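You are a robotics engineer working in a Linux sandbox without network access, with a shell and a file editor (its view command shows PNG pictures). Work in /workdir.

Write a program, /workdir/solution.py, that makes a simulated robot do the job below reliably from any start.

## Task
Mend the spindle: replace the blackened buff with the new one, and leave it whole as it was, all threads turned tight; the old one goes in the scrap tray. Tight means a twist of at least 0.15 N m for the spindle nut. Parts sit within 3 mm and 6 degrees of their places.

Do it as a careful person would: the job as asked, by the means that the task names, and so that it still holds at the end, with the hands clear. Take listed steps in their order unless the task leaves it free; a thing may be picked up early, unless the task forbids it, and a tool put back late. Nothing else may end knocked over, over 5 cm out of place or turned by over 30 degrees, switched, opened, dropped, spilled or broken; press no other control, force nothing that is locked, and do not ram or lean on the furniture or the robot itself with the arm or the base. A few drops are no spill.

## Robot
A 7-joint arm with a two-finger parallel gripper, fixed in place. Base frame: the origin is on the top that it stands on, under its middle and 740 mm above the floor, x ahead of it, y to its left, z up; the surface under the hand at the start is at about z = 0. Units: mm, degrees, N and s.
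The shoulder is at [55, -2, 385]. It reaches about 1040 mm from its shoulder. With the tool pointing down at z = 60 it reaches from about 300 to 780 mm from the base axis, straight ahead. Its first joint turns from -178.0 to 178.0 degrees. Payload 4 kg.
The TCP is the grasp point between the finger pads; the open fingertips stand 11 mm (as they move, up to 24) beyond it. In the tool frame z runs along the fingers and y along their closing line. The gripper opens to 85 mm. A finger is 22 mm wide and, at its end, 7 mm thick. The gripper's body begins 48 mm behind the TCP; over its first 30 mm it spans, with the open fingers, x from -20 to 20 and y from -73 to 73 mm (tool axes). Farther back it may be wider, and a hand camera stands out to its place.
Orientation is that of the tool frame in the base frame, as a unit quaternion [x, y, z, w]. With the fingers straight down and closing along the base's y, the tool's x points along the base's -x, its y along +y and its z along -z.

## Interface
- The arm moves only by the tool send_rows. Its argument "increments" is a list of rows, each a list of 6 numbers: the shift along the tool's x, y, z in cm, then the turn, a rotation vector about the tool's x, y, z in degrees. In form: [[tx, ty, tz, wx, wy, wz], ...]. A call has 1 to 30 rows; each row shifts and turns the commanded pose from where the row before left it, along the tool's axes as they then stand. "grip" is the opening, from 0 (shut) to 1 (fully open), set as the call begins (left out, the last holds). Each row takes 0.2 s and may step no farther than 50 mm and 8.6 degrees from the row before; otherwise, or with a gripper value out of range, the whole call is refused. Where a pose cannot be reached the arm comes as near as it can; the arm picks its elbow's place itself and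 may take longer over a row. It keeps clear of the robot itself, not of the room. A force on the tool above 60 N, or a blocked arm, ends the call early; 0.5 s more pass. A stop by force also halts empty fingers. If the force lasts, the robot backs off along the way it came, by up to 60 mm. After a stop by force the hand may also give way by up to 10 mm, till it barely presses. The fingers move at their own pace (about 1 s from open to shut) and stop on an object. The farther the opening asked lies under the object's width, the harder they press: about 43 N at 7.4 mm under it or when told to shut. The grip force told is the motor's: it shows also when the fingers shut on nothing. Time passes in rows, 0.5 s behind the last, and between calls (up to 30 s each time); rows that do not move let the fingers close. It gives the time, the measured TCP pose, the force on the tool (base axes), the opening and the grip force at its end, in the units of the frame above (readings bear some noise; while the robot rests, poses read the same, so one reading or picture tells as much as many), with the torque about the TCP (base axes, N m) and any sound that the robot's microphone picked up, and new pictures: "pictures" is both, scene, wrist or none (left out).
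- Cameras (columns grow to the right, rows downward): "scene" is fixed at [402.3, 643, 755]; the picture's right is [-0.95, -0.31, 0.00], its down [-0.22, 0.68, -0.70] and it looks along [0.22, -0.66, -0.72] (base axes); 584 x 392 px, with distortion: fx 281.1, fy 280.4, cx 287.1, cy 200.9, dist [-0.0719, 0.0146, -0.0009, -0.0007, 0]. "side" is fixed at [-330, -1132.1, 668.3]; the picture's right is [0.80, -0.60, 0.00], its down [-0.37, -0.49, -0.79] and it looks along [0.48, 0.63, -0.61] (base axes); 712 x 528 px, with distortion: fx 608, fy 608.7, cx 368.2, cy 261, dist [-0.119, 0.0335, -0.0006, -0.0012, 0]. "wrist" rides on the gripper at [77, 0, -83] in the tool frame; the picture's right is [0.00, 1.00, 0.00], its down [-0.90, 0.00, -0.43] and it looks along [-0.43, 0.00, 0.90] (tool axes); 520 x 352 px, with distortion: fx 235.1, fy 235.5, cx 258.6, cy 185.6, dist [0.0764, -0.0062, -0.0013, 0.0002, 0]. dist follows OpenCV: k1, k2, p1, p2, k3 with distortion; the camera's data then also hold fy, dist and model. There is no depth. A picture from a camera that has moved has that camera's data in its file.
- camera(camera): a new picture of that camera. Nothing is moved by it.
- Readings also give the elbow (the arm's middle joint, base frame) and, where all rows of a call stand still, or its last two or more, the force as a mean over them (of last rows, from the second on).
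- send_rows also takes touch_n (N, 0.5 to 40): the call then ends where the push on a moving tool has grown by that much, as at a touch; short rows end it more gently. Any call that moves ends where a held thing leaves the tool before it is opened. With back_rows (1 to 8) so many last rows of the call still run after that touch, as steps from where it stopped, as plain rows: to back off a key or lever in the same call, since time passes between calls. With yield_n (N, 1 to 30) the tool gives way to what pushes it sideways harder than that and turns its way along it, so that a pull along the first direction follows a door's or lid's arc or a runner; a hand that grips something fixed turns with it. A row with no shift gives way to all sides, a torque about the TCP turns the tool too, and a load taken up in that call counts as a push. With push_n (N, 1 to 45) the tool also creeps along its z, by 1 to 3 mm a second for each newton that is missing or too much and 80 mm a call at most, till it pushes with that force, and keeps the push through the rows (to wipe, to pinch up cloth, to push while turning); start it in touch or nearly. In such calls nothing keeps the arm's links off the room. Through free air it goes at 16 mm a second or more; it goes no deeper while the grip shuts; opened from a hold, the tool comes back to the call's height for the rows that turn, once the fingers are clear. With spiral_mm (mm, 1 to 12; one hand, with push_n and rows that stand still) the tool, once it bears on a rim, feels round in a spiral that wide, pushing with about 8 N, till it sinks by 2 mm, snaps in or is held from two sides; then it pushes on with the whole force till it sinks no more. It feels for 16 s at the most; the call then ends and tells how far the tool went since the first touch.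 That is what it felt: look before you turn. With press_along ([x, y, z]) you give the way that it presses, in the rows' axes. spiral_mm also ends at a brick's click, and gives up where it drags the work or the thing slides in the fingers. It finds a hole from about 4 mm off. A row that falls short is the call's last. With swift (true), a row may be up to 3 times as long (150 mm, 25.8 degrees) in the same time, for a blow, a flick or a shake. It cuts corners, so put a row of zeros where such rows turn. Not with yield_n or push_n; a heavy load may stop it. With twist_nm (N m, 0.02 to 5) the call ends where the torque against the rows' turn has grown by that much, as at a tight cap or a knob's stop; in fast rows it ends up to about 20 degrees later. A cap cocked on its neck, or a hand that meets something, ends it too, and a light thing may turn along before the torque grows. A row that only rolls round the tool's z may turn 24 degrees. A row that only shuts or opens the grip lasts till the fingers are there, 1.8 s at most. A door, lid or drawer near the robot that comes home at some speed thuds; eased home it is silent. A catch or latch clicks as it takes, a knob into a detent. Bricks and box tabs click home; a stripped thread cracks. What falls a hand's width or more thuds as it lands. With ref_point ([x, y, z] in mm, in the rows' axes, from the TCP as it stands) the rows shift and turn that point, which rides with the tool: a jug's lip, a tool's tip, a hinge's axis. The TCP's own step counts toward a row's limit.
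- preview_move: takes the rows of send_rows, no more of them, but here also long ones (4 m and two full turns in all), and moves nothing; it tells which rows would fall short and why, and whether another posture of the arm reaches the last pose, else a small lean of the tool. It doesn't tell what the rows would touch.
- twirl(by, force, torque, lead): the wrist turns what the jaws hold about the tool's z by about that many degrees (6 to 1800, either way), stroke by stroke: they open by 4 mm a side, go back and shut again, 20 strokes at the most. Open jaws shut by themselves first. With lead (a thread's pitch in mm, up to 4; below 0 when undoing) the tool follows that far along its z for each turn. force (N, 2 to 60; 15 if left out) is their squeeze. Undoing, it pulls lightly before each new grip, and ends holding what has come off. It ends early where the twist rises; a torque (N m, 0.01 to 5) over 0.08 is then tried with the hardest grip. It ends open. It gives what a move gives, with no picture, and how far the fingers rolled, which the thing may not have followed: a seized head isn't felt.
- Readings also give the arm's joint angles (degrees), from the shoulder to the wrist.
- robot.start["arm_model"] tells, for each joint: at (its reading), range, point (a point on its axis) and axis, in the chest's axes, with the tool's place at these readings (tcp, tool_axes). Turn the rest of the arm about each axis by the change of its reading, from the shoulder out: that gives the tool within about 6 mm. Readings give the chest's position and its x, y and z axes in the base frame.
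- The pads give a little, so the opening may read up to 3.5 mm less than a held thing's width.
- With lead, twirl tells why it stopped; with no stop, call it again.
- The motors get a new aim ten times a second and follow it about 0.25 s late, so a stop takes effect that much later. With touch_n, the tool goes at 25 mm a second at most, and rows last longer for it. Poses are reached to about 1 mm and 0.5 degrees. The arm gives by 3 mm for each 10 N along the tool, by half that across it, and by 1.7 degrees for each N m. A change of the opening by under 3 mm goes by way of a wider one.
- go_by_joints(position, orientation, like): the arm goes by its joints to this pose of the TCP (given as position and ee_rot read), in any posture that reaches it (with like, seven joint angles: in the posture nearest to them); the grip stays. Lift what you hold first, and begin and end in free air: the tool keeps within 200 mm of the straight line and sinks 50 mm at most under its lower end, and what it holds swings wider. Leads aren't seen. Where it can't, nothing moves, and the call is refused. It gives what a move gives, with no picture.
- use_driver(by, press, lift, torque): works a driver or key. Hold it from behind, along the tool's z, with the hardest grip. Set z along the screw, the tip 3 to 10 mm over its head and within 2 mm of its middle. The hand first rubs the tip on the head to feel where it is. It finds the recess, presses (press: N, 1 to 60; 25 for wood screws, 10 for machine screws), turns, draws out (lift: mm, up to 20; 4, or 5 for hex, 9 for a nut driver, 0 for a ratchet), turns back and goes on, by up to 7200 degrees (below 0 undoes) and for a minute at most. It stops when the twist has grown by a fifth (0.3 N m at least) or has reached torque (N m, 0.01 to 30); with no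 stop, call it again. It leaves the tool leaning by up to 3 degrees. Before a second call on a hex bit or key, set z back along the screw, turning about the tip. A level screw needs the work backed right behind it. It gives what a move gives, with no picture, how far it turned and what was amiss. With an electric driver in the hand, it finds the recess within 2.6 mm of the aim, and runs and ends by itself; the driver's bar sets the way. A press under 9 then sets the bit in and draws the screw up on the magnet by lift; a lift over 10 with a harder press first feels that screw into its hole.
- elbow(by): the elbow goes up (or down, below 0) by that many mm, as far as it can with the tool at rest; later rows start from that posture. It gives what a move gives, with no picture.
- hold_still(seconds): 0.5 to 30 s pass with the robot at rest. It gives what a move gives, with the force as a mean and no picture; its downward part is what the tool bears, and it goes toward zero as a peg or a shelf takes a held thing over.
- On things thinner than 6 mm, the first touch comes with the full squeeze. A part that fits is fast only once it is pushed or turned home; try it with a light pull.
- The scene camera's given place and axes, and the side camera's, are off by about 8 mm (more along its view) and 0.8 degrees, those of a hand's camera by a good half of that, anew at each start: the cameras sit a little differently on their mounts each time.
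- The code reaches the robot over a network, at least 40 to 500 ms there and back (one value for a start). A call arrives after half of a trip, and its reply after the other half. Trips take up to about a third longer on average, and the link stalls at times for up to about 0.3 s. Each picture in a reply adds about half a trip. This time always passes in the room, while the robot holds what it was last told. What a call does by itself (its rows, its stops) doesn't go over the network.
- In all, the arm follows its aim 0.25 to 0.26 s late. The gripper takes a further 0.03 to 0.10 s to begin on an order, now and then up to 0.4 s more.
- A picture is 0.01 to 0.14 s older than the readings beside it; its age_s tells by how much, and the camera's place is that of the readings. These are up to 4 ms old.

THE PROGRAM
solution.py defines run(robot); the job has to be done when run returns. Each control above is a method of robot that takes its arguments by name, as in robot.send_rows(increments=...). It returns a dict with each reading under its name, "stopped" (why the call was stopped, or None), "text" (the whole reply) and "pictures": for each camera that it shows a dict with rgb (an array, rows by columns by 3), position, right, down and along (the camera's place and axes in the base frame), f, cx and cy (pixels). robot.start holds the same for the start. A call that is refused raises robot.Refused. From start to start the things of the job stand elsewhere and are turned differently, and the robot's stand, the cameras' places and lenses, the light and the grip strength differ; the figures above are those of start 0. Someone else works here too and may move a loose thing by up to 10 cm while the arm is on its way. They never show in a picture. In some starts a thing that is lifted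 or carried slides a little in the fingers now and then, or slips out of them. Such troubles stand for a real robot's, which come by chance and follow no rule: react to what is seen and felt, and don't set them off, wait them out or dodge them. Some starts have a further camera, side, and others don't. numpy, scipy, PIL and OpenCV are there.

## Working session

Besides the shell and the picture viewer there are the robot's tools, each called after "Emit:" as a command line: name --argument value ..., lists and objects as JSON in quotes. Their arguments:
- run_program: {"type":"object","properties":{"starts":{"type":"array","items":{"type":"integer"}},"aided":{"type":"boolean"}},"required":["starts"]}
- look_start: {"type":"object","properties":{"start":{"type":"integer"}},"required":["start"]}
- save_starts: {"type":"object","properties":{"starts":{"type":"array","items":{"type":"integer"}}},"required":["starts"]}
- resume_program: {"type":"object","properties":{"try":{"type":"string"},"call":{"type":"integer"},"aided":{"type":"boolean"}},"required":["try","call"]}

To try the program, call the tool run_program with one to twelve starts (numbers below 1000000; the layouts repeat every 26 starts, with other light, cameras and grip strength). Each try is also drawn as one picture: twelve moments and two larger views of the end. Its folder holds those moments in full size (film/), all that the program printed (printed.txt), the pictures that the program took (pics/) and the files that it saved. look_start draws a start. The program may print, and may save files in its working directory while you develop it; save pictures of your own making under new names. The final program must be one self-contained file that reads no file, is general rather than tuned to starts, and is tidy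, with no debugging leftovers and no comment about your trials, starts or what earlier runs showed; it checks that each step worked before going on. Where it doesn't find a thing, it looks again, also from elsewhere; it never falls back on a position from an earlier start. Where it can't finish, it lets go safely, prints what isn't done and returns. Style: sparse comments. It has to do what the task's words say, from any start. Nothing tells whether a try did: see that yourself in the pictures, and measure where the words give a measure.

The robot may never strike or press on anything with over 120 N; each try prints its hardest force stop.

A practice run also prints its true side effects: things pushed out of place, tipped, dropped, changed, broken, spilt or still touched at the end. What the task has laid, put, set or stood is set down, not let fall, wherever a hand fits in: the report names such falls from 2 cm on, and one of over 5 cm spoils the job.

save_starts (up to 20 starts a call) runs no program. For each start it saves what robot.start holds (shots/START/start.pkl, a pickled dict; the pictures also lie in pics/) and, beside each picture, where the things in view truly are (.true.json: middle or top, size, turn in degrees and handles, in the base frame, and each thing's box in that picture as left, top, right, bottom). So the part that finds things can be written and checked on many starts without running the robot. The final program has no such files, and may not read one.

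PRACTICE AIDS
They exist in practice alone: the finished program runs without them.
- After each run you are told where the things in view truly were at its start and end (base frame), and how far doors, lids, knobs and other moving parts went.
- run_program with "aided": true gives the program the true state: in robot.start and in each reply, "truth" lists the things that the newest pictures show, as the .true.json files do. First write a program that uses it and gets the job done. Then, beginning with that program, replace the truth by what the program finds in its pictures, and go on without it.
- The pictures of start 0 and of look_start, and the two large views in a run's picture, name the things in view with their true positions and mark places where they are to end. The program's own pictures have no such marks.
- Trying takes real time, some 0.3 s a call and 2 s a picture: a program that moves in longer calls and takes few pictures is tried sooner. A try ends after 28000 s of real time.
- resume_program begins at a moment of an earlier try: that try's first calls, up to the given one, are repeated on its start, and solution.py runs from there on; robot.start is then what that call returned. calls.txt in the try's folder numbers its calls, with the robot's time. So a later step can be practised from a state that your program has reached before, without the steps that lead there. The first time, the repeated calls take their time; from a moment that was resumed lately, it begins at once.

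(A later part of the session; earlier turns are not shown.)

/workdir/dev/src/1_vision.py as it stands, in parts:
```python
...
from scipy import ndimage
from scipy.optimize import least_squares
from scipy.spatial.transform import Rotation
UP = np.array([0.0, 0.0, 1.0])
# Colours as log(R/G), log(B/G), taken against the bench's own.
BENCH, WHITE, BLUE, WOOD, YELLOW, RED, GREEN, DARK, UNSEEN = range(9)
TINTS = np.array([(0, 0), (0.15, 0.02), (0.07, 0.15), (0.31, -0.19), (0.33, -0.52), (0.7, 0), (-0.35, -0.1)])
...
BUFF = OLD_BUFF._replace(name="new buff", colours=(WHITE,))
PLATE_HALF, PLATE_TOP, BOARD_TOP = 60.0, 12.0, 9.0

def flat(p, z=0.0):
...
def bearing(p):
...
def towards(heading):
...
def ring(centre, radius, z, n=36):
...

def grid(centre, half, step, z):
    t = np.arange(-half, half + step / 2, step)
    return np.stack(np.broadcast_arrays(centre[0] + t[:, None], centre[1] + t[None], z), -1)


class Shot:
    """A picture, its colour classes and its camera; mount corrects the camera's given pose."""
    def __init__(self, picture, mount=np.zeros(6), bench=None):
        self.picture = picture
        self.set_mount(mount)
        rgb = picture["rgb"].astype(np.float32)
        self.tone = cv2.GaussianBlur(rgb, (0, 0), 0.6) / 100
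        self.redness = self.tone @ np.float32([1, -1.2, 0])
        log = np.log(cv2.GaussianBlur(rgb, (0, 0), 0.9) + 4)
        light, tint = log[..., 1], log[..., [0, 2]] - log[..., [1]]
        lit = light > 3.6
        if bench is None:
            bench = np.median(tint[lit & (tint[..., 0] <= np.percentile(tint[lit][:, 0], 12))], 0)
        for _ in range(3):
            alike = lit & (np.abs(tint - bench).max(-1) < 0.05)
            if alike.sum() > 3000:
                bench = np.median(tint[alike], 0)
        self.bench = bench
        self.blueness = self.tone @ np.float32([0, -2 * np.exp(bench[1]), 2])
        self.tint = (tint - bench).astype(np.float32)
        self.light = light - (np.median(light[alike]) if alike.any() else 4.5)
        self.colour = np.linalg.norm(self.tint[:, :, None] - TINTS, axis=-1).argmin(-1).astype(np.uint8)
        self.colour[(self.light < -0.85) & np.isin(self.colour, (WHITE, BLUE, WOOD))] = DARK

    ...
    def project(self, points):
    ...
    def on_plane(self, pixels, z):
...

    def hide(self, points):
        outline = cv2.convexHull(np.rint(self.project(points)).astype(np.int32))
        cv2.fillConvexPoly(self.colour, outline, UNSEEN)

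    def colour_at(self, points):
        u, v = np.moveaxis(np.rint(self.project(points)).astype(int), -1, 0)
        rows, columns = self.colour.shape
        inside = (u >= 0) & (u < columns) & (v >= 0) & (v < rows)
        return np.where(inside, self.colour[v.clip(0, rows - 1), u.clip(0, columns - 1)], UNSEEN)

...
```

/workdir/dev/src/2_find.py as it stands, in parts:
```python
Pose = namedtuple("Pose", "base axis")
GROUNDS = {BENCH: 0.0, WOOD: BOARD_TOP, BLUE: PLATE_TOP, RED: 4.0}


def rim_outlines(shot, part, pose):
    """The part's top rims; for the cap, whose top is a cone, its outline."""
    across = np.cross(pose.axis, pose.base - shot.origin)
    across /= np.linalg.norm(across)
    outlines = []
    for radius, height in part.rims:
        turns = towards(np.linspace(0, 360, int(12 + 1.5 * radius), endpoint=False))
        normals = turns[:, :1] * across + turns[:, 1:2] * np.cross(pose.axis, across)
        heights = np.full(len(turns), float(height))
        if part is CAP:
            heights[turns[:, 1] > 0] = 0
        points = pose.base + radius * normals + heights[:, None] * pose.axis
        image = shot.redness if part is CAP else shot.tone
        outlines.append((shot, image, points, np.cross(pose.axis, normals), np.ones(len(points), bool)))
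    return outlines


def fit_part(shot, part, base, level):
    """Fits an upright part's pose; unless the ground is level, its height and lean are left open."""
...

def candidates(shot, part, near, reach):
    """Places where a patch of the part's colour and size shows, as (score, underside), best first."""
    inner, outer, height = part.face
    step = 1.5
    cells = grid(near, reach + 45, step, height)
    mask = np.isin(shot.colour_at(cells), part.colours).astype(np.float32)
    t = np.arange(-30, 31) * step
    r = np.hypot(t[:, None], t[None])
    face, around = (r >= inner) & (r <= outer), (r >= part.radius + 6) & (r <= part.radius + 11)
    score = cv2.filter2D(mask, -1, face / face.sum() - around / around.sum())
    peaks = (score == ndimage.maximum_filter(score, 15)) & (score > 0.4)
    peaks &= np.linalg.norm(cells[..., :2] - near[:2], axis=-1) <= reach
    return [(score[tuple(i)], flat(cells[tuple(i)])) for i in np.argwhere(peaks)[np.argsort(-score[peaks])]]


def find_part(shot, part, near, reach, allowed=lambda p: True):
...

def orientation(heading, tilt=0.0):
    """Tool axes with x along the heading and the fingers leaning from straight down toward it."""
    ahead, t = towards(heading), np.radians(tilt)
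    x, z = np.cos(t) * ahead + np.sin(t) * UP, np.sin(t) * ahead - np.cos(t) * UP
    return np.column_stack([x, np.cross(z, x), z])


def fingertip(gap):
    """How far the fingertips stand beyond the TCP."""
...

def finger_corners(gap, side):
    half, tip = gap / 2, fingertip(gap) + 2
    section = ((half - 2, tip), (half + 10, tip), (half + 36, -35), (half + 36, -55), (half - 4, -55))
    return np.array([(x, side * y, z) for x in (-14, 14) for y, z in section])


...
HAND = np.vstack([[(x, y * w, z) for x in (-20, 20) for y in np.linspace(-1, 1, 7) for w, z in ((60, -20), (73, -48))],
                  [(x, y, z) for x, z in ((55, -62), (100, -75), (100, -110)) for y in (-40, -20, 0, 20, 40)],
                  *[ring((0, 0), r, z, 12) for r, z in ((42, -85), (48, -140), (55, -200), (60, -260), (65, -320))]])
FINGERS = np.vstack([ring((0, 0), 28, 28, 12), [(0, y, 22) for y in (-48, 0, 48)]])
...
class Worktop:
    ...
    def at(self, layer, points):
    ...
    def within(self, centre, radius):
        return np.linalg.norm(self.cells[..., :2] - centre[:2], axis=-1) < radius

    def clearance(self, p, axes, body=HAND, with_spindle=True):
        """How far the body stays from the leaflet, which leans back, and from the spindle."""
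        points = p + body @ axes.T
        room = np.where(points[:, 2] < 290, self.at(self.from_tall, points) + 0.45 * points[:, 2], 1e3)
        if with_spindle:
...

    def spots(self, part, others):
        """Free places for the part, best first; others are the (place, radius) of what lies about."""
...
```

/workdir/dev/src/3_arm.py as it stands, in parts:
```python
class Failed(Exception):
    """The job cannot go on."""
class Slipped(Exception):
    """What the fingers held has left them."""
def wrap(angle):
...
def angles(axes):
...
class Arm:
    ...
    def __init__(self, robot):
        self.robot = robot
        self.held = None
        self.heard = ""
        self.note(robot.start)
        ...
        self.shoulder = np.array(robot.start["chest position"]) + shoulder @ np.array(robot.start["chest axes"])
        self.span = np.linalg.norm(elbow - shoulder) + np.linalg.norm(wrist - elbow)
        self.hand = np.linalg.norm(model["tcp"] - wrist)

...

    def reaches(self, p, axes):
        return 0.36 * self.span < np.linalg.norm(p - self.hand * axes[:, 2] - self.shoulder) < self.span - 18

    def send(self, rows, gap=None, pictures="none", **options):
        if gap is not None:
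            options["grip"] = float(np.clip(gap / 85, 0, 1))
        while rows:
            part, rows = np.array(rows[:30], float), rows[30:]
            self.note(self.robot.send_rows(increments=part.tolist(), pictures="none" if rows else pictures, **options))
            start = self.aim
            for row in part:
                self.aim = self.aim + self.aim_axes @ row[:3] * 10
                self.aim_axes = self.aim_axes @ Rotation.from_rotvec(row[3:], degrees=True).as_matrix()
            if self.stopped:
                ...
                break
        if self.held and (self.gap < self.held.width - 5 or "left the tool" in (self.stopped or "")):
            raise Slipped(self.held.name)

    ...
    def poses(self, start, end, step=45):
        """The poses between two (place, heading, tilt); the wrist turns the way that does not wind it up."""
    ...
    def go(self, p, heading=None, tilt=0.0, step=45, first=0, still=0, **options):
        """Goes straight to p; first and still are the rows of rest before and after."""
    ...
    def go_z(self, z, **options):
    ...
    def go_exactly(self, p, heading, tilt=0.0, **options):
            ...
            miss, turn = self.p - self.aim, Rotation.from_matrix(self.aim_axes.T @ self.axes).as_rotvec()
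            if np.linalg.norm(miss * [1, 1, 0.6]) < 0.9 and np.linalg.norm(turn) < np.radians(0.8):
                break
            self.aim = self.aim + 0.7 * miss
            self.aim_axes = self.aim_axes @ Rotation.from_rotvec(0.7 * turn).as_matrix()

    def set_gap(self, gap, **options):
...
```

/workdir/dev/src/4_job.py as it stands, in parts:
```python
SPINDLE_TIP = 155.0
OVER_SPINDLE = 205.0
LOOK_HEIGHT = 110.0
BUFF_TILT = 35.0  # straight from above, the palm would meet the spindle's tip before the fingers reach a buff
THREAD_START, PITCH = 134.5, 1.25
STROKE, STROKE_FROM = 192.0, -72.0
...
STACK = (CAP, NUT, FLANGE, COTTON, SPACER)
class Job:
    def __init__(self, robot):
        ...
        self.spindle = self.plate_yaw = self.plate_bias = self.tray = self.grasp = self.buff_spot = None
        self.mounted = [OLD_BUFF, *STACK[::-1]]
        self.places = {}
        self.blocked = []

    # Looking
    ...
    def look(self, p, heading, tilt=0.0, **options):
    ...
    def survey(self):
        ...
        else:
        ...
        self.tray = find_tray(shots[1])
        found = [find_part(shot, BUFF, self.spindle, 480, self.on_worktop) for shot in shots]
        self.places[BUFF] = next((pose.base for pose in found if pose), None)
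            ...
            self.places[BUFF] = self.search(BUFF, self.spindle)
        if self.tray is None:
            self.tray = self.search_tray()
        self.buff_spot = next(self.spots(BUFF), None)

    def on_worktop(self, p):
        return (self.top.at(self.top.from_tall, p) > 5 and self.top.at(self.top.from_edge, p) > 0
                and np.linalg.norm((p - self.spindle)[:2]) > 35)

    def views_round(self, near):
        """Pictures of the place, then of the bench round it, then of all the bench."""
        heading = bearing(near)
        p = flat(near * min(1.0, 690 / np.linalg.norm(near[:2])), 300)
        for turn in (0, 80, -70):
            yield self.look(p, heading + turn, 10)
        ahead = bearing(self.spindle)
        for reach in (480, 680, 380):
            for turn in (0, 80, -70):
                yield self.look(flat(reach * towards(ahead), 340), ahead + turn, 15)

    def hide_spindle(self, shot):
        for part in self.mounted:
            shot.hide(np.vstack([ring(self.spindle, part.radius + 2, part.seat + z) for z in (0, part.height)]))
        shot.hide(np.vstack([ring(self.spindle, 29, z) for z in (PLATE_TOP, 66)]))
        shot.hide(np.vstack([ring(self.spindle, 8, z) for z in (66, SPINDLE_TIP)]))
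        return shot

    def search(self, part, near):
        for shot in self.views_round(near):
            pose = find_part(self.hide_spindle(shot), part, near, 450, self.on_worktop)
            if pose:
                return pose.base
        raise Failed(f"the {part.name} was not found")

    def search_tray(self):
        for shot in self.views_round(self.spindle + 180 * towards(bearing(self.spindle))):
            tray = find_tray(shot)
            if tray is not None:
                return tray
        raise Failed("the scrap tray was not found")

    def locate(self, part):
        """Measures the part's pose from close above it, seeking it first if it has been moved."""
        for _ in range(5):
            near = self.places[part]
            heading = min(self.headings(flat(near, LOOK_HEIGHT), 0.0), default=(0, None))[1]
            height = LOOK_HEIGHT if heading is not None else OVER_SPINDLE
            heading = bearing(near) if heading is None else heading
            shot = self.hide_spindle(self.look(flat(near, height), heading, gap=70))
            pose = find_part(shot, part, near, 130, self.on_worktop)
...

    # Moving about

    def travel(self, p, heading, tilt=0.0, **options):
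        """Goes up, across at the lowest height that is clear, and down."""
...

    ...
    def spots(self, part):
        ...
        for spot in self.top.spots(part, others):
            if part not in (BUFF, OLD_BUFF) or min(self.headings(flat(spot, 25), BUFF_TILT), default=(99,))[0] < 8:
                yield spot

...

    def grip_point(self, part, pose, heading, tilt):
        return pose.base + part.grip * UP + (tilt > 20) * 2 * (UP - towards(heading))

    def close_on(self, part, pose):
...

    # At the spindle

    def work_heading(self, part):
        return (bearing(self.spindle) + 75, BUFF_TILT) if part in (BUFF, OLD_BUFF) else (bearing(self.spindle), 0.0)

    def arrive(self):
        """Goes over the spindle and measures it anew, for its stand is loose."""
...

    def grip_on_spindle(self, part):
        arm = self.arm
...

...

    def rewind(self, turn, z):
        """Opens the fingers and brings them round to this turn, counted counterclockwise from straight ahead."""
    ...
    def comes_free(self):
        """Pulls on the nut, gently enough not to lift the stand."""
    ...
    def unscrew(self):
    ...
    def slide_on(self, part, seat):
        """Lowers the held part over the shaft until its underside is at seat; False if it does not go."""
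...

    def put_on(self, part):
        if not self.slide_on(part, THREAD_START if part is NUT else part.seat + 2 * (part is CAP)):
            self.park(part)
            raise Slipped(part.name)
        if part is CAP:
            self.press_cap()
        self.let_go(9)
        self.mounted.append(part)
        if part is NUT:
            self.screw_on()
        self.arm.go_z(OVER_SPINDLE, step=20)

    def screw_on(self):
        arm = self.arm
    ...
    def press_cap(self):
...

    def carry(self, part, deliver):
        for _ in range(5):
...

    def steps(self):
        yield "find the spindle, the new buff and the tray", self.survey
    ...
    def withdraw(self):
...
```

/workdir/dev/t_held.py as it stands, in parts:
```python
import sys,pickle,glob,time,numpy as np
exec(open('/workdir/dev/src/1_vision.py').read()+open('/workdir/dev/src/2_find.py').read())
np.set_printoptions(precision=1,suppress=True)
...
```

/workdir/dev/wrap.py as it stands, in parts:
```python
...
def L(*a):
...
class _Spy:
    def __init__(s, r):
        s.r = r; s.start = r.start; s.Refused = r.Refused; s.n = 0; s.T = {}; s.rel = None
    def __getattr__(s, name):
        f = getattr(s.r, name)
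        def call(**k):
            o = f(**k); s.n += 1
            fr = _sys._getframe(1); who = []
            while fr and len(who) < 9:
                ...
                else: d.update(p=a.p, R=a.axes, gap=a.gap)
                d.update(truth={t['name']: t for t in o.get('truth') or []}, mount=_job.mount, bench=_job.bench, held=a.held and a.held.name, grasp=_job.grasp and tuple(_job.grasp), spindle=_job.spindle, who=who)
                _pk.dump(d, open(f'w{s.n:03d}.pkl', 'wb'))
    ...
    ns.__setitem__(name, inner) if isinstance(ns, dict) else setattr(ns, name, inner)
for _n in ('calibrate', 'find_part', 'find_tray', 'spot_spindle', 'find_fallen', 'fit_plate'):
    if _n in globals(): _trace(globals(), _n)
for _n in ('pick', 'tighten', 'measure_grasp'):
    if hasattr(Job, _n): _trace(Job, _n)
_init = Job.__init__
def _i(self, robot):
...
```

```bash
cd /workdir/dev; cp -r src /tmp/src_v2; python3 - <<'E'
def edit(p):
    global s,path
    path=p; s=open(p).read()
def save(): open(path,'w').write(s)
def swap(start,end,new):
    global s
    a=s.index(start); b=s.index(end,a) if end else len(s)
    s=s[:a]+new+s[b:]
def rep(a,b):
    global s
    assert a in s,a
    s=s.replace(a,b)

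edit('src/1_vision.py')
rep("from scipy.optimize import least_squares","from scipy.optimize import least_squares, minimize")
swap("BENCH, WHITE, BLUE","PLATE_HALF",'''BENCH, WHITE, STEEL, BLUE, WOOD, YELLOW, RED, GREEN, DARK, PLATE, UNSEEN = range(11)
TINTS = np.array([(0, 0), (0.15, 0.02), (0.125, 0.1), (0.06, 0.16), (0.31, -0.19), (0.33, -0.52), (0.7, 0),
                  (-0.35, -0.1)])

# width: where it is gripped; seat: its underside on the spindle; grip: TCP over its underside;
# face: inner radius, outer radius and height of the ring that shows its colour;
# rims, the edges seen from above, and profile, its outline: (radius, height).
Part = namedtuple("Part", "name width radius height seat grip colours face rims profile")
CAP = Part("cap", 18, 9, 20, 143, 26.5, (RED,), (0, 8, 12), ((8.8, 16),), ((9, 0), (9, 16), (5, 20)))
NUT = Part("nut", 27, 13.5, 15, 127, 25.7, (YELLOW,), (5.5, 12.5, 15),
           ((13.5, 15.4), (4.2, 15.4)), ((13.5, 0), (13.5, 15)))
FLANGE = Part("flange", 24, 20, 12, 114, 29.5, (BLUE, DARK), (7, 18, 6),
              ((20.3, 2.5), (11.7, 12.3), (5.8, 12.3)), ((20, 0), (20, 3), (12, 12)))
COTTON = Part("cotton wheel", 53, 27, 18, 96, 23.8, (YELLOW,), (7, 24, 18),
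              ((27.1, 16.8), (5.3, 18)), ((27, 0), (27, 18)))
SPACER = Part("spacer", 24, 12, 14, 82, 26.4, (WHITE, STEEL, DARK), (6.5, 11, 14),
              ((12, 14), (5.5, 14)), ((12, 0), (12, 14)))
OLD_BUFF = Part("blackened buff", 52, 27, 16, 66, 23.0, (DARK,), (7, 24, 14),
                ((27.2, 13), (5.4, 14.3)), ((27, 0), (27, 15)))
BUFF = OLD_BUFF._replace(name="new buff", colours=(WHITE,))
''')
rep("(WHITE, BLUE, WOOD))] = DARK","(WHITE, STEEL, BLUE, WOOD))] = DARK")
swap("    def hide(self","    def colour_at",'''    def covered(self, points):
        """The pixels within the convex outline of these points."""
        outline = cv2.convexHull(np.rint(16 * self.project(points)).astype(np.int32))
        return cv2.fillConvexPoly(np.zeros_like(self.colour), outline, 1, shift=4) > 0

    def hide(self, points):
        self.colour[self.covered(points)] = UNSEEN

''')
rep("def grid(",'''def apart(p, q):
    return np.linalg.norm((p - q)[..., :2], axis=-1)


def square(centre, half, yaw, z):
    return flat(centre, z) + half * np.sqrt(2) * towards(yaw + 45 + np.arange(4) * 90.0)


def grid(''')
save()

edit('src/2_find.py')
rep("BLUE: PLATE_TOP, RED","PLATE: PLATE_TOP, RED")
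rep('''def rim_outlines(''','''def middle(part, pose):
    return pose.base + part.height / 2 * pose.axis


def lean(pose):
    return np.degrees(np.arccos(np.clip(pose.axis[2], -1, 1)))


def body(part, pose):
    """Points on the part's outside."""
    first = np.cross(pose.axis, (0.6, 0.48, 0.64))
    first /= np.linalg.norm(first)
    circle = towards(np.arange(0, 360, 18.0))[:, :2] @ np.array([first, np.cross(pose.axis, first)])
    return np.vstack([pose.base + radius * circle + height * pose.axis for radius, height in part.profile])


def rim_outlines(''')
swap("def candidates(","def orientation(",'''def candidates(shot, part, near, reach, allowed):
    """Up to four places where a patch of the part's colour and size shows, as (score, underside), best first."""
    inner, outer, height = part.face
    step = 1.5
    cells = grid(near, reach + 45, step, height)
    mask = np.isin(shot.colour_at(cells), part.colours).astype(np.float32)
    t = np.arange(-30, 31) * step
    r = np.hypot(t[:, None], t[None])
    face, around = (r >= inner) & (r <= outer), (r >= part.radius + 6) & (r <= part.radius + 11)
    score = cv2.filter2D(mask, -1, face / face.sum() - around / around.sum())
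    peaks = (score == ndimage.maximum_filter(score, 15)) & (score > 0.25) & (apart(cells, near) <= reach)
    found = []
    for i in map(tuple, np.argwhere(peaks)[np.argsort(-score[peaks])]):
        if len(found) < 4 and allowed(cells[i]) and all(apart(cells[i], p) > part.radius for _, p in found):
            around = shot.colour_at(ring(cells[i], part.radius + 9, 5))
            ground = GROUNDS[max(GROUNDS, key=lambda c: (around == c).sum())]
            found.append((score[i], flat(shot.on_plane(shot.project(cells[i]), ground + height)[0], ground)))
    return found


def find_upright(shot, part, found):
    """The pose of the part among the candidates if it stands on its face, level or a little aslant."""
    best, top = None, 1.15
    for score, place in found:
        pose, quality = fit_part(shot, part, place, True)
        if quality < 0.8 and part.radius > 15:
            leaning, better = fit_part(shot, part, place, False)
            if better > quality + 0.15:
                pose, quality = leaning, better
        if quality > 0.5 and score + quality > top:
            best, top = pose, score + quality
    return best


def overlap(shots, part, place):
    """A function that tells, from 0 to 1, how well a pose near this place covers the part's colour."""
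    views = []
    for shot in shots:
        size = shot.picture["f"] / np.linalg.norm(place - shot.origin)
        half = int((part.radius + 32) * size)
        corner = np.rint(shot.project(place + part.height / 2 * UP)) - half
        colour = cv2.warpAffine(shot.colour, np.c_[np.eye(2), -corner], (2 * half, 2 * half),
                                flags=cv2.INTER_NEAREST, borderValue=UNSEEN)
        views.append((shot, corner, np.isin(colour, part.colours), colour != UNSEEN, int(14 * size) + 1))

    def match(pose):
        points, shares = body(part, pose), []
        for shot, corner, coloured, seen, margin in views:
            outline = cv2.convexHull(np.rint(16 * (shot.project(points) - corner)).astype(np.int32))
            inside = cv2.fillConvexPoly(np.zeros(seen.shape, np.uint8), outline, 1, shift=4)
            around = cv2.polylines(inside.copy(), [outline], True, 1, margin, shift=4) > inside
            inside = inside > 0
            area = max((inside & seen).sum(), 0.7 * cv2.contourArea(outline) / 256, 1)
            shares.append((inside & coloured).sum() / (area + (around & coloured).sum()))
        return np.mean(shares)

    return match


def fit_tumbled(shots, part, place):
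    """The resting pose, on its face, aslant or on its side, that fits the outlines best, and how well."""
    def resting(x, slant):
        axis = np.cos(np.radians(slant)) * UP + np.sin(np.radians(slant)) * towards(x[2])
        base = flat(x) - part.height / 2 * axis
        return Pose(base + (place[2] - body(part, Pose(base, axis))[:, 2].min()) * UP, axis)

    match, fits = overlap(shots, part, place), []
    for slant in (0, min(np.degrees(np.arcsin(6.5 / part.radius)), 35), 90):
        height = middle(part, resting((0, 0, 0), slant))[2]
        start = np.mean([s.on_plane(s.project(place + part.face[2] * UP), height)[0, :2] for s in shots], 0)
        turns = sorted(np.arange(0, 360, 20.0), key=lambda turn: -match(resting((*start, turn), slant)))
        for turn in (turns[0], turns[0] + 180, turns[0] + 90) if slant else (0,):
            x = np.array([*start, turn])
            fit = minimize(lambda x: -match(resting(x, slant)), x, method="Nelder-Mead", options=dict(
                initial_simplex=np.vstack([x, x + np.diag([4, 4, 15])]), xatol=0.5, fatol=0.003, maxfev=70))
            fits.append((-fit.fun - 0.03 * (0 < slant < 90) - 0.01 * (slant > 0), resting(fit.x, slant)))
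    return max(fits, key=lambda fit: fit[0])[::-1]


Tray = namedtuple("Tray", "centre yaw")


def find_tray(shot):
    """The largest red square that shows whole, or None."""
    mask = cv2.morphologyEx((shot.colour == RED).astype(np.uint8), cv2.MORPH_OPEN, np.ones((3, 3)))
    for outline in sorted(cv2.findContours(mask, cv2.RETR_EXTERNAL, cv2.CHAIN_APPROX_NONE)[0], key=len)[::-1][:3]:
        centre, size, yaw = cv2.minAreaRect(shot.on_plane(outline, 28)[:, :2].astype(np.float32))
        if 112 < min(size) and max(size) < 155:
            return Tray(flat(centre), yaw)
    return None


''')
rep('''def finger_corners(''','''def grip_point(part, pose, heading, tilt, width):
    """Where the TCP goes so that the pads cover most of the part and keep off the ground."""
    sink = 11 * abs(np.sin(np.radians(tilt)))
    along, centre = orientation(heading, tilt)[:, 2], middle(part, pose)
    if lean(pose) > 60:
        tip = centre + along / -along[2] * min(9, part.radius - 1.5 - sink)
    else:
        tip = centre + (part.grip - fingertip(part.width) - part.height / 2 + sink) * UP
        tip += np.clip(0.27 * tilt, -9, 9) * towards(heading)
    return tip - fingertip(width) * along


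def finger_corners(''')
swap("    def clearance(self","    def spots(",'''    def clearance(self, points):
        """How far the points stay from the leaflet, which leans back, and from the spindle."""
        leaflet = np.where(points[:, 2] < 290, self.at(self.from_tall, points) + 0.45 * points[:, 2], 1e3)
        beside = apart(points, self.spindle) - np.where(points[:, 2] < 125, 27, 14)
        return np.minimum(leaflet, np.maximum(beside, points[:, 2] - 163)).min()

''')
rep("return np.linalg.norm(self.cells[..., :2] - centre[:2], axis=-1) < radius","return apart(self.cells, centre) < radius")
save()

edit('src/3_arm.py')
rep('''        self.span = np.linalg.norm(elbow - shoulder) + np.linalg.norm(wrist - elbow)
''','''        self.upper, self.fore = np.linalg.norm(elbow - shoulder), np.linalg.norm(wrist - elbow)
''')
swap("    def reaches(","    def send(",'''    def reaches(self, p, axes):
        """Whether the pose can be had with the elbow up and the wrist neither straight nor at its stops."""
        wrist = p - self.hand * axes[:, 2] - self.shoulder
        far, span = np.linalg.norm(wrist), self.upper + self.fore
        if not 0.37 * span < far < span - 15:
            return False
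        bend = np.arccos((far ** 2 + self.fore ** 2 - self.upper ** 2) / (2 * far * self.fore))
        slope, ahead = np.arcsin(wrist[2] / far) - bend, towards(bearing(wrist))
        along = axes[:, 2] @ (np.cos(slope) * ahead + np.sin(slope) * UP)
        inward = axes[:, 2] @ (np.sin(slope) * ahead - np.cos(slope) * UP)
        return -0.33 < along < 0.93 and inward > 0.05

''')
rep("self.held = None\n","self.held, self.width = None, 0.0\n")
rep("self.gap < self.held.width - 5","self.gap < self.width - 5")
rep('''np.radians(0.8):
                break
''','''np.radians(0.8):
                return
''')
save()

edit('src/4_job.py')
rep("self.mounted = [OLD_BUFF, *STACK[::-1]]","self.mounted = {part: part.seat for part in (OLD_BUFF, *STACK)}")
swap("        found = [find_part(","    def views_round(",'''        if self.tray is None:
            self.tray = self.search_tray()
        for shot in shots:
            pose = find_upright(shot, BUFF, candidates(shot, BUFF, self.spindle, 480, self.on_worktop))
            if pose:
                self.places[BUFF] = pose.base
                break
        else:
            self.places[BUFF] = self.spindle - 180 * towards(heading)
            self.locate(BUFF)
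        self.buff_spot = next(self.spots(BUFF), None)

    def on_worktop(self, p):
        return (self.top.at(self.top.from_tall, p) > -10 and self.top.at(self.top.from_edge, p) > 0
                and apart(p, self.spindle) > 28 and 230 < np.hypot(*p[:2]) < 950)

''')
swap("    def views_round(","    # Moving about",'''    def views_round(self, near):
        """Pictures of the bench round the place, then of all the bench."""
        p = flat(near * np.clip(np.hypot(*near[:2]), 420, 660) / np.hypot(*near[:2]), 300)
        for turn in (0, 80, -70):
            yield self.look(p, bearing(near) + turn, 15, gap=85)
        ahead = bearing(self.spindle)
        for reach in (680, 400):
            for turn in (0, 80, -70):
                yield self.look(flat(reach * towards(ahead), 340), ahead + turn, 15)

    def close_view(self, near, back=0):
        """A picture of the place from as close as the hand has room, with the hand so far back from it."""
        options = []
        for rank, (height, tilt, more) in enumerate(((110, 0, 0), (205, 0, 0), (170, 25, 110), (205, 0, -90))):
            for turn in range(-120, 121, 20):
                heading = bearing(near) + turn
                p, axes = flat(near - (back + more) * towards(heading), height), orientation(heading, tilt)
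                if self.room(p, axes, np.vstack([HAND, FINGERS])) > 10:
                    hidden = self.top.clearance(np.linspace(flat(near, 15), p + axes @ CAMERA, 12)[3:]) < 20
                    options.append((20 * rank + 0.1 * abs(turn) + 50 * hidden, turn, p, heading, tilt))
        if not options:
            return None
        return self.look(*min(options, key=lambda option: option[0])[2:], gap=70)

    def cleared(self, shot, part):
        """Masks in the picture what could be mistaken for the part."""
        plate = shot.covered(square(self.spindle, PLATE_HALF + 4, self.plate_yaw, PLATE_TOP)) & (shot.colour == BLUE)
        if plate.any():
            shot.colour[plate & (shot.light > np.median(shot.light[plate]) - 0.25)] = PLATE
        for radius, low, high in ((20, PLATE_TOP, 40), (28, 40, 52), (14, 52, 66), (8, 66, SPINDLE_TIP)):
            shot.hide(np.vstack([ring(self.spindle, radius, z) for z in (low, high)]))
        known = {**self.places, **{other: flat(self.spindle, z) for other, z in self.mounted.items()}}
        for other, p in known.items():
            if other is not part and set(other.colours) & set(part.colours):
                shot.hide(np.vstack([ring(p, other.radius + 2, p[2] + z) for z in (0, other.height)]))
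        if part is CAP:
            shot.hide(np.vstack([square(self.tray.centre, 66, self.tray.yaw, z) for z in (0, 31)]))
        return shot

    def search_tray(self):
        for shot in self.views_round(self.spindle + 180 * towards(bearing(self.spindle))):
            tray = find_tray(shot)
            if tray:
                return tray
        raise Failed("the scrap tray was not found")

    def sightings(self, part):
        """Where the part was last, then the places where something like it shows."""
        near, seen = self.places[part], []
        yield near
        for shot in self.views_round(near):
            found = candidates(self.cleared(shot, part), part, near, 520, self.on_worktop)
            for pose, match in sorted((fit_tumbled([shot], part, p) for _, p in found), key=lambda fit: -fit[1]):
                if match > 0.45 and all(apart(pose.base, p) > 25 for p in seen):
                    seen.append(pose.base)
                    yield flat(middle(part, pose))

    def measure(self, part, near):
        """The part's pose if it shows near this place, else None, and the picture."""
        shot = self.close_view(near)
        found = candidates(self.cleared(shot, part), part, near, 130, self.on_worktop) if shot else []
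        upright = find_upright(shot, part, found)
        if upright and part not in self.fallen and overlap([shot], part, upright.base)(upright) > 0.6:
            return upright, shot
        fits = [(*fit_tumbled([shot], part, p), p) for _, p in found]
        pose, match, place = max(fits, key=lambda fit: fit[1], default=(None, 0, None))
        if match < 0.45 or apart(middle(part, pose), near) > 20:
            return (pose if match >= 0.45 else None), shot
        above = self.close_view(near, CAMERA[0])
        shots = [shot, self.cleared(above, part)] if above else [shot]
        pose, match = fit_tumbled(shots, part, place)
        if upright and overlap(shots, part, place)(upright) > match - 0.04:
            pose = upright
        return (pose if match > 0.5 else None), shots[-1]

    def locate(self, part):
        for near in self.sightings(part):
            for _ in range(3):
                pose, shot = self.measure(part, near)
                if pose is None:
                    break
                last, near = near, flat(middle(part, pose), body(part, pose)[:, 2].min())
                if apart(near, last) <= 20:
                    self.places[part] = near
                    return pose, shot
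        raise Failed(f"the {part.name} was not found")

''')
rep("        self.blocked = []\n","        self.fallen = set()\n        self.blocked = []\n")
swap("    def travel(","    def spots(",'''    def room(self, p, axes, shape=HAND):
        """How far the hand stays from what stands tall; 0 if the pose is out of reach."""
        return self.top.clearance(p + shape @ axes.T) if self.arm.reaches(p, axes) else 0

    def travel(self, p, heading, tilt=0.0, **options):
        """Goes up, across at the lowest height that is clear, and down."""
        arm, shape = self.arm, np.vstack([HAND, FINGERS])
        now = angles(arm.aim_axes)
        for height in (90.0, OVER_SPINDLE, 260.0, 330.0):
            start, end = flat(arm.aim, max(arm.aim[2], height)), flat(p, max(p[2], height))
            way = arm.poses((start, *now), (end, heading, tilt), 12)
            if min(self.top.clearance(q + shape @ axes.T) for q, axes in way) > 9:
                break
        if start[2] > arm.aim[2] + 3:
            arm.go(start)
        if end[2] > p[2]:
            arm.go(end, heading, tilt, gap=options.get("gap"))
        arm.go(p, heading, tilt, **options)

    def headings(self, p, tilt, best):
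        """The headings, with their costs, at which the hand has room over this place."""
        for turn in range(-120, 121, 15):
            heading = bearing(p) + turn
            axes = orientation(heading, tilt)
            room = self.room(flat(p, 12) - 15 * axes[:, 2], axes)
            if room > 8:
                yield 0.1 * abs(turn - best) + max(30 - room, 0), heading

''')
rep("min(self.headings(flat(spot, 25), BUFF_TILT), default=(99,))[0] < 8","min(self.headings(spot, BUFF_TILT, ASIDE), default=(99,))[0] < 4")
rep("THREAD_START, PITCH =","ASIDE = 75.0  # a leaning hand heads this far left, with the wrist bent and away from the leaflet\nTHREAD_START, PITCH =")
rep("LOOK_HEIGHT = 110.0\n","CAMERA = np.array([77.0, 0.0, -83.0])\n")
swap("    def grip_point(","    # At the spindle",'''    def close_on(self, part, pose, width):
        arm = self.arm
        arm.set_gap(width - 10)
        if abs(arm.gap - width) > 3.5:
            arm.set_gap(min(width + 14, 85))
            return False
        axis = pose.axis @ arm.axes * ([1, 0, 1] if width == part.width else [0, 1, 0])
        axis /= np.linalg.norm(axis)
        self.grasp = Pose((middle(part, pose) - arm.p) @ arm.axes * [1, 0, 1] - part.height / 2 * axis, axis)
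        arm.held, arm.width = part, width
        return True

    def let_go(self, room=12):
        self.arm.held = None
        self.arm.set_gap(self.arm.width + room)

    def upright_tilt(self):
        """The hand's tilt that brings the held part as near upright as the bench allows."""
        x, y, z = self.grasp.axis
        return 0.0 if abs(y) > 0.7 else float(np.clip(np.degrees(np.arctan2(x, -z)), -25, 58))

    def holding_at(self, place, heading):
        """The TCP's pose that stands the held part on this place."""
        tilt = self.upright_tilt()
        points = body(self.arm.held, self.grasp) @ orientation(heading, tilt).T
        return place - flat(points.mean(0), points[:, 2].min()), heading, tilt

    def grips(self, part, pose, shot):
        """The ways to grip a loose part, best first: (pose, heading, tilt, width, fit for the spindle)."""
        work_tilt, ahead, top = self.work_heading(part)[1], bearing(pose.base), bearing(pose.axis)
        if lean(pose) < 60:
            level = lean(pose) < 7
            ways = [(100 * abs(np.sin(np.radians(heading - top)) * np.hypot(*pose.axis[:2]))
                     + (0 if level and tilt == work_tilt else 14 + 0.2 * abs(tilt)), pose, heading, tilt, part.width)
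                    for heading in ahead + np.arange(-150, 151, 15) for tilt in (0, BUFF_TILT, -25, 50)]
        else:
            other = pose if part in (CAP, FLANGE) else Pose(pose.base + part.height * pose.axis, -pose.axis)
            ways = [(0.4 * (tilt + 20), pose, top, tilt, part.width) for tilt in (-20, 0, 30)]
            ways += [(0.4 * (tilt + 20) + 20 * (other is pose), other, top + 180, tilt, part.width)
                     for tilt in (-20, 0, 30)]
            ways += [(35 + 0.2 * abs(tilt), pose, top + side, tilt, part.height)
                     for side in (-90, 90) for tilt in (0, -25, 30, 50)]
        edgy = np.hypot(*np.gradient(shot.light)) > 0.07
        own = ndimage.binary_dilation(shot.covered(body(part, pose)), iterations=5)
        options = []
        for cost, seen_as, heading, tilt, width in ways:
            turn, axes = wrap(heading - ahead), orientation(heading, tilt)
            p = grip_point(part, seen_as, heading, tilt, width)
            room = self.room(p, axes)
            if room < 6 or abs(turn) > 150:
                continue
            landing = np.array([flat(p + (fingertip(width) * axes[:, 2]), self.places[part][2] + 3)
                                + x * towards(heading) + side * y * axes[:, 1] for side in (-1, 1)
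                                for x in np.arange(-15, 16, 2) for y in np.arange(4, 21, 2) + width / 2])
            u, v = np.rint(shot.project(landing)).astype(int).T.clip(0, np.array(edgy.shape)[::-1, None] - 1)
            cost += 300 * (edgy & ~own)[v, u].mean() + max(30 - room, 0) + 0.1 * abs(turn - ASIDE * (tilt > 20))
            options.append((cost, seen_as, heading, tilt, width, lean(pose) < 7 and tilt == work_tilt))
        return [option[1:] for option in sorted(options, key=lambda option: option[0])]

    def pick(self, part, pose, heading, tilt, width):
        arm = self.arm
        p = grip_point(part, pose, heading, tilt, width)
        above = p + max(30, body(part, pose)[:, 2].max() - p[2] + 30) * UP
        self.travel(above + 4 * UP, heading, tilt, gap=width + 13)
        arm.go_exactly(above, heading, tilt)
        if np.linalg.norm(arm.p - above) < 3:
            arm.go(p, step=5, touch_n=4)
            if arm.stopped:
                arm.go_z(arm.p[2] + 1.5)
            if arm.p[2] < p[2] + 7 and self.close_on(part, pose, width):
                del self.places[part]
        arm.go_z(max(90, above[2]), step=20)
        return arm.held is part

    def fetch(self, part):
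        """Takes a loose part up ready for the spindle, standing it on a free spot first if need be."""
        missed = []
        for _ in range(9):
            pose, shot = self.locate(part)
            grip = next((grip for grip in self.grips(part, pose, shot)
                         if all(abs(wrap(grip[1] - heading)) > 25 or abs(grip[2] - tilt) > 25
                                for heading, tilt in missed)), None)
            if grip is None and not missed:
                break
            if grip and self.pick(part, *grip[:4]):
                if grip[4]:
                    return self.fallen.discard(part)
                self.park(part, ASIDE)
                missed = []
            else:
                missed = missed + [grip[1:3]] if grip else []
        raise Failed(f"the {part.name} could not be picked up")

    def set_down(self, place, heading, room=12):
        """Lowers the held part till it touches and lets go; False if it meets something too soon."""
        arm, part = self.arm, self.arm.held
        p, heading, tilt = self.holding_at(place, heading)
        self.travel(p + 30 * UP, heading, tilt)
        arm.go(p - 8 * UP, step=3, touch_n=3)
        if arm.p[2] < p[2] + 9:
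            self.let_go(room)
            self.places[part] = place
        arm.go_z(max(90, arm.p[2] + 30))
        return arm.held is None

    def park(self, part, turn=None):
        arm, tilt = self.arm, self.upright_tilt()
        if turn is None:
            turn = wrap(angles(arm.aim_axes)[0] - bearing(arm.aim))
        for _ in range(8):
            spot, heading = next(((spot, heading) for spot in self.spots(part)
                                  for cost, heading in sorted(self.headings(spot, tilt, turn)) if cost < 12),
                                 (None, None))
            if spot is None:
                break
            if self.set_down(spot, heading):
                return
            self.blocked.append((spot, part.radius + 15))
        raise Failed(f"there is no room to set the {part.name} down")

    def look_at_tray(self):
        for _ in range(3):
            ahead = bearing(self.tray.centre)
            shot = self.look(flat(self.tray.centre - 150 * towards(ahead), 230), ahead + 35, BUFF_TILT)
            tray = find_tray(shot)
            self.tray = tray or self.search_tray()
            if tray:
                return shot
        raise Failed("the scrap tray was not found")

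    def scrap(self, part):
        self.look_at_tray()
        ahead = bearing(self.tray.centre)
        for inward, turn in ((0, 35), (0, 25), (10, 25), (20, 25), (20, 10), (0, 60), (0, 90)):
            place = flat(self.tray.centre - inward * towards(ahead), GROUNDS[RED])
            p, heading, tilt = self.holding_at(place, ahead + turn)
            if self.room(p, orientation(heading, tilt)) > 8 and self.set_down(place, heading, 9):
                return
        raise Failed("the scrap tray is out of reach")

''')
rep("(bearing(self.spindle) + 75, BUFF_TILT)","(bearing(self.spindle) + ASIDE, BUFF_TILT)")
swap("    def grip_on_spindle(","    def rewind(",'''    def feel_on_spindle(self, part):
        """The height of the part's underside if it is on the shaft, else None."""
        arm, gap = self.arm, max(part.width - 9, 13)
        heading, tilt = self.work_heading(part)
        arm.go_z(max(arm.aim[2], OVER_SPINDLE), step=20)
        self.arrive()
        p = grip_point(part, Pose(flat(self.spindle, part.seat), UP), heading, tilt, gap)
        on_top = p + (part.height - part.grip + fingertip(part.width)) * UP
        arm.go_exactly(flat(p, OVER_SPINDLE), heading, tilt, gap=gap)
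        arm.go(on_top - 7 * UP, step=5, touch_n=4)
        z = part.seat + max(arm.p[2] - on_top[2], 0) if arm.stopped else None
        arm.go_z(OVER_SPINDLE, step=20)
        return z

    def take_off(self, part):
        arm = self.arm
        self.arrive()
        heading, tilt = self.work_heading(part)
        pose = Pose(flat(self.spindle, self.mounted[part]), UP)
        p = grip_point(part, pose, heading, tilt, part.width)
        arm.go(flat(p, OVER_SPINDLE), heading, tilt, gap=part.width + 16)
        arm.go_exactly(p + 22 * UP, heading, tilt)
        arm.go(p, step=5, touch_n=5)
        if arm.stopped:
            arm.go_z(arm.p[2] + 1)
        if arm.p[2] > p[2] + 6 or not self.close_on(part, pose, part.width):
            raise Slipped(part.name)
        if part is NUT and (pose.base[2] < THREAD_START - 3 or not self.comes_free()):
            self.unscrew()
        del self.mounted[part]
        arm.go_z(OVER_SPINDLE, step=10)

''')
swap("    def put_on(","    def screw_on(",'''    def put_on(self, part):
        if not self.slide_on(part, THREAD_START if part is NUT else part.seat + 2 * (part is CAP)):
            self.park(part)
            raise Slipped(part.name)
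        if part is CAP:
            self.press_cap()
        self.let_go(9)
        self.mounted[part] = part.seat
        if part is NUT:
            self.screw_on()
        self.arm.go_z(OVER_SPINDLE, step=20)

''')
swap("    def carry(","    def steps(",'''    def recover(self, part):
        """Finds out whether a part that left the fingers is on the shaft or must be sought on the bench."""
        arm = self.arm
        arm.held, where = None, flat(arm.p)
        self.mounted.pop(part, None)
        self.fallen.add(part)
        if part in self.places:
            return
        z = self.feel_on_spindle(part) if apart(where, self.spindle) < 30 else None
        if z is None:
            self.places[part] = where
        else:
            self.mounted[part] = z

    def carry(self, part, deliver):
        for _ in range(6):
            try:
                if part in self.mounted:
                    self.take_off(part)
                else:
                    self.fetch(part)
                return deliver(part)
            except Slipped:
                self.recover(part)
        raise Failed(f"the {part.name} keeps slipping")

''')
save()

edit('wrap.py')
rep("'find_part', ","'find_upright', 'fit_tumbled', ")
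rep("('pick', 'tighten', 'measure_grasp')","('pick', 'tighten', 'feel_on_spindle', 'set_down', 'slide_on')")
rep("            o = f(**k); s.n += 1\n",'''            o = None; a = _job.arm
            if INJECT and name == 'send_rows' and a.held and 'grip' not in k and not {'push_n', 'twist_nm'} & set(k) and _phase not in s.done and k.get('touch_n') != 3:
                rows = k['increments']
                for i, row in enumerate(rows):
                    if any(row) and np.abs(row[:3]).max() > 0.25 and s.rng.random() < 0.07:
                        s.done.add(_phase); L('INJECT', a.held.name, i, len(rows))
                        if i: f(increments=rows[:i])
                        f(increments=rows[i:i + 2], grip=min(1, (a.width + 8) / 85))
                        o = dict(f(increments=[[0.0] * 6], grip=(a.width - 10) / 85)); o['stopped'] = 'row 1: the held thing left the tool (injected)'
                        break
            if o is None: o = f(**k)
            s.n += 1
''')
rep("s.rel = None\n    def __getattr__","s.rel = None; s.done = set(); s.rng = np.random.default_rng(int(abs(r.start['pictures']['wrist']['rgb'].astype(int).sum())))\n    def __getattr__")
rep("spindle=_job.spindle, who=who)","spindle=_job.spindle, who=who, part=_phase and _phase[0], state=dict(plate_yaw=_job.plate_yaw, tray=_job.tray and tuple(_job.tray), places={q.name: v for q, v in _job.places.items()}, mounted={q.name: v for q, v in _job.mounted.items()}))")
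rep("_init = Job.__init__",'''INJECT = False; LAST = 99
_phase = None
_carry = Job.carry
def _c(self, part, deliver):
    global _phase
    _phase = (part.name, deliver.__name__); L('STEP', *_phase)
    try: _carry(self, part, deliver)
    except Failed as e:
        L('FAILED', e)
        if not INJECT or deliver.__name__ == 'put_on': raise
        print('dev: failed', e); self.withdraw()
Job.carry = _c
_steps = Job.steps
Job.steps = lambda self: list(_steps(self))[:LAST]
_init = Job.__init__''')
save()
E
cat > build.sh <<'E'
#!/bin/bash
# build.sh final | build.sh [INJECT [LAST]]
cd /workdir/dev; cat src/*.py > /workdir/solution.py
[ "$1" = final ] || sed "s/^INJECT = False; LAST = 99/INJECT = ${1:-False}; LAST = ${2:-99}/" wrap.py >> /workdir/solution.py
python3 -c "exec(open('/workdir/solution.py').read())" && wc -l /workdir/solution.py
E
./build.sh
cat > t_loc.py <<'E'
import sys,pickle,glob,time,numpy as np
exec(''.join(open(f).read() for f in sorted(glob.glob('/workdir/dev/src/*.py'))))
np.set_printoptions(precision=2,suppress=True,linewidth=200)
N={'tip cap':CAP,'spindle nut':NUT,'clamp flange':FLANGE,'stitched cotton wheel':COTTON,'wheel spacer':SPACER,'buff':BUFF}
for f in sorted(glob.glob(sys.argv[1])):
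    d=pickle.load(open(f,'rb'))
    if 'locate' not in d['who'] or d['held']: continue
    sh=Shot(d,d['mount'],d['bench'])
    for side in (-1,1): sh.hide(d['p']+finger_corners(d['gap'],side)@d['R'].T)
    for n,part in N.items():
        t=d['truth'].get(n)
        if not t or t['centre'][2]>40 or apart(np.array(t['centre']),d['p'])>25: continue
        c=np.array(t['centre']); fo=candidates(sh,part,c,130,lambda p:apart(p,c)<30); u=find_upright(sh,part,fo)
        t0=time.time(); p,m=fit_tumbled([sh],part,fo[0][1]) if fo else (None,0)
        print(f[-16:-4],part.name[:6].ljust(6),t['tilt'],'up',u and (middle(part,u)-c),u and round(overlap([sh],part,u.base)(u),2),'tum',p and (middle(part,p)-c),p and round(lean(p)),round(m,2),f'{time.time()-t0:.1f}s')
E
python3 t_loc.py '/workdir/runs/012_start*/w*.pkl'
```

```text
1301 /workdir/solution.py
_start0/w129 new bu 18 up [ 0.33 -1.42  1.58] 0.93 tum [ 0.67 -1.6  -0.76] 14 0.88 0.2s
_start0/w130 new bu 18 up [ 0.35 -1.7   1.66] 0.93 tum [-0.2  -1.26 -0.75] 14 0.88 0.2s
_start0/w142 new bu 0 up [ 0.31 -0.71  1.33] 0.94 tum [0.13 0.12 0.  ] 0 0.94 0.2s
_start0/w160 spacer 0 up [-0.26 -0.37 -0.  ] 0.84 tum [-0.57 -0.53  5.  ] 90 0.89 0.2s
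_start0/w177 cotton 0 up [-0.16 -1.84  1.15] 0.96 tum [-0.42 -2.06  0.  ] 0 0.97 0.2s
_start0/w193 flange 0 up [-0.41 -1.11 -0.01] 0.88 tum [-0.58  0.15  0.  ] 0 0.9 0.2s
_start0/w209 nut    0 up [-0.12 -1.31 -0.5 ] 0.94 tum [ 0.02 -0.55 -0.5 ] 0 0.95 0.2s
_start0/w292 cap    0 up [-0.3 -0.9 -0. ] 0.92 tum [-0.35 -0.46  0.  ] 0 0.94 0.2s
start13/w081 nut    90 up None None tum [ 0.79  0.06 -0.59] 90 0.76 0.2s
start13/w083 nut    90 up None None tum [ 1.4   1.12 -0.63] 90 0.73 0.2s
start13/w088 nut    90 up None None tum [ 0.68  0.33 -0.66] 90 0.76 0.2s
start13/w092 nut    90 up None None tum [ 0.91  0.17 -0.66] 90 0.72 0.2s
start18/w127 new bu 0 up [0.5  0.28 0.01] 0.93 tum [0.66 0.08 0.  ] 0 0.94 0.2s
start18/w148 spacer 0 up [1.25 0.43 0.  ] 0.77 tum [1.56 0.67 4.91] 90 0.8 0.2s
start18/w163 cotton 0 up [ 1.35 -0.14  0.  ] 0.96 tum [ 1.22 -0.32  0.  ] 0 0.96 0.2s
start18/w178 flange 0 up [ 0.97  0.31 -0.  ] 0.9 tum [ 0.58 -0.48  0.  ] 0 0.92 0.2s
start18/w193 nut    0 up [ 0.48  0.41 -0.5 ] 0.9 tum [0.33 0.92 5.01] 29 0.94 0.2s
start18/w275 cap    0 up [ 1.07 -0.56 -0.  ] 0.94 tum [ 0.97 -0.97  0.  ] 0 0.95 0.2s
start24/w129 new bu 0 up [-0.09  0.07  0.01] 0.93 tum [-0.63 -0.5   0.  ] 0 0.94 0.2s
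start24/w140 new bu 0 up [0.71 0.04 0.01] 0.9 tum [ 0.16 -0.87  0.  ] 0 0.91 0.2s
start24/w153 new bu 0 up [-0.06 -0.42  0.01] 0.9 tum [-0.23 -1.03  0.  ] 0 0.91 0.2s
start24/w170 spacer 0 up [ 0.55  0.23 -0.  ] 0.74 tum [ 0.5  -0.41  5.33] 33 0.82 0.2s
start24/w184 cotton 0 up [1.46 0.61 0.01] 0.95 tum [1.01 0.25 0.  ] 0 0.96 0.2s
start24/w201 flange 0 up [1.11 0.57 0.  ] 0.89 tum [0.47 0.44 0.  ] 0 0.91 0.2s
start24/w208 flange 0 up [1.1  0.54 0.  ] 0.89 tum [0.3  0.23 0.  ] 0 0.9 0.2s
start24/w222 nut    0 up [ 0.46  0.28 -0.5 ] 0.9 tum [0.39 0.84 5.04] 29 0.94 0.2s
start24/w304 cap    0 up [ 1.04  0.17 -0.  ] 0.92 tum [1.12 0.04 0.  ] 0 0.94 0.2s
_start4/w131 new bu 0 up [0.34 0.01 0.01] 0.96 tum [0.18 0.2  0.  ] 0 0.96 0.2s
_start4/w149 spacer 0 up [ 0.06 -1.19 -0.  ] 0.76 tum [ 0.02 -1.29  4.99] 90 0.84 0.2s
_start4/w160 spacer 0 up [ 1.06 -1.49 -0.  ] 0.75 tum [ 0.99 -2.01  4.91] 90 0.83 0.2s
_start4/w176 cotton 0 up [ 0.49 -1.24  1.43] 0.95 tum [ 0.72 -0.5   0.  ] 0 0.96 0.1s
_start4/w195 flange 0 up [ 0.68 -0.77 -0.  ] 0.9 tum [ 0.91 -0.57  0.  ] 0 0.91 0.1s
_start4/w210 nut    0 up [-0.   -0.29 -0.5 ] 0.92 tum [ 0.04 -0.05 -0.5 ] 0 0.94 0.1s
_start4/w293 cap    0 up [ 0.32 -1.05  0.  ] 0.92 tum [ 0.07 -0.86  0.  ] 0 0.95 0.1s
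_start8/w129 new bu 0 up [0.14 0.24 0.01] 0.94 tum [0.14 0.34 0.  ] 0 0.94 0.2s
_start8/w150 spacer 0 up [ 1.44 -0.61 -0.  ] 0.79 tum [ 1.29 -0.96  4.97] 90 0.85 0.1s
_start8/w168 cotton 0 up [-0.22 -0.6   0.01] 0.96 tum [-0.23 -0.46  0.  ] 0 0.96 0.1s
_start8/w185 flange 0 up [ 0.43 -1.23 -0.  ] 0.93 tum [ 0.11 -0.5   0.  ] 0 0.94 0.2s
_start8/w201 nut    0 up [-0.19 -0.36 -0.5 ] 0.89 tum [-0.35 -0.58  5.02] 29 0.92 0.2s
_start8/w287 cap    0 up [ 0.35 -0.67  0.  ] 0.95 tum [ 0.36 -0.41  0.  ] 0 0.96 0.2s
```

```bash
cd /workdir/dev; ./build.sh True 7
cat > lg.sh <<'E'
#!/bin/bash
# lg.sh run_dir : compact event view
grep -E "STEP|INJECT|FAILED|SLID|MOVED|TRUE (tip|spindle nut|clamp|stitched|wheel|buff|blackened)|# (pick|feel_on|slide_on|set_down)|Traceback|Error|left the tool;|elbow|go_by|reach" $1/log.txt | awk '/STEP/{f=1} f' | grep -v "MOVED spindle nut .*, 1[34][0-9].0\] 0" | sed -E 's/^ +//; s/\.0([],])/\1/g; s/# //; s/^([0-9]+) [0-9.]+ [^ ]+ .*(left the tool|reach|elbow).*/\1 \2/' | cut -c1-90 | tr '\n' ';' | sed 's/STEP/\nSTEP/g'; echo
E
chmod +x lg.sh
```

```text
1301 /workdir/solution.py
```

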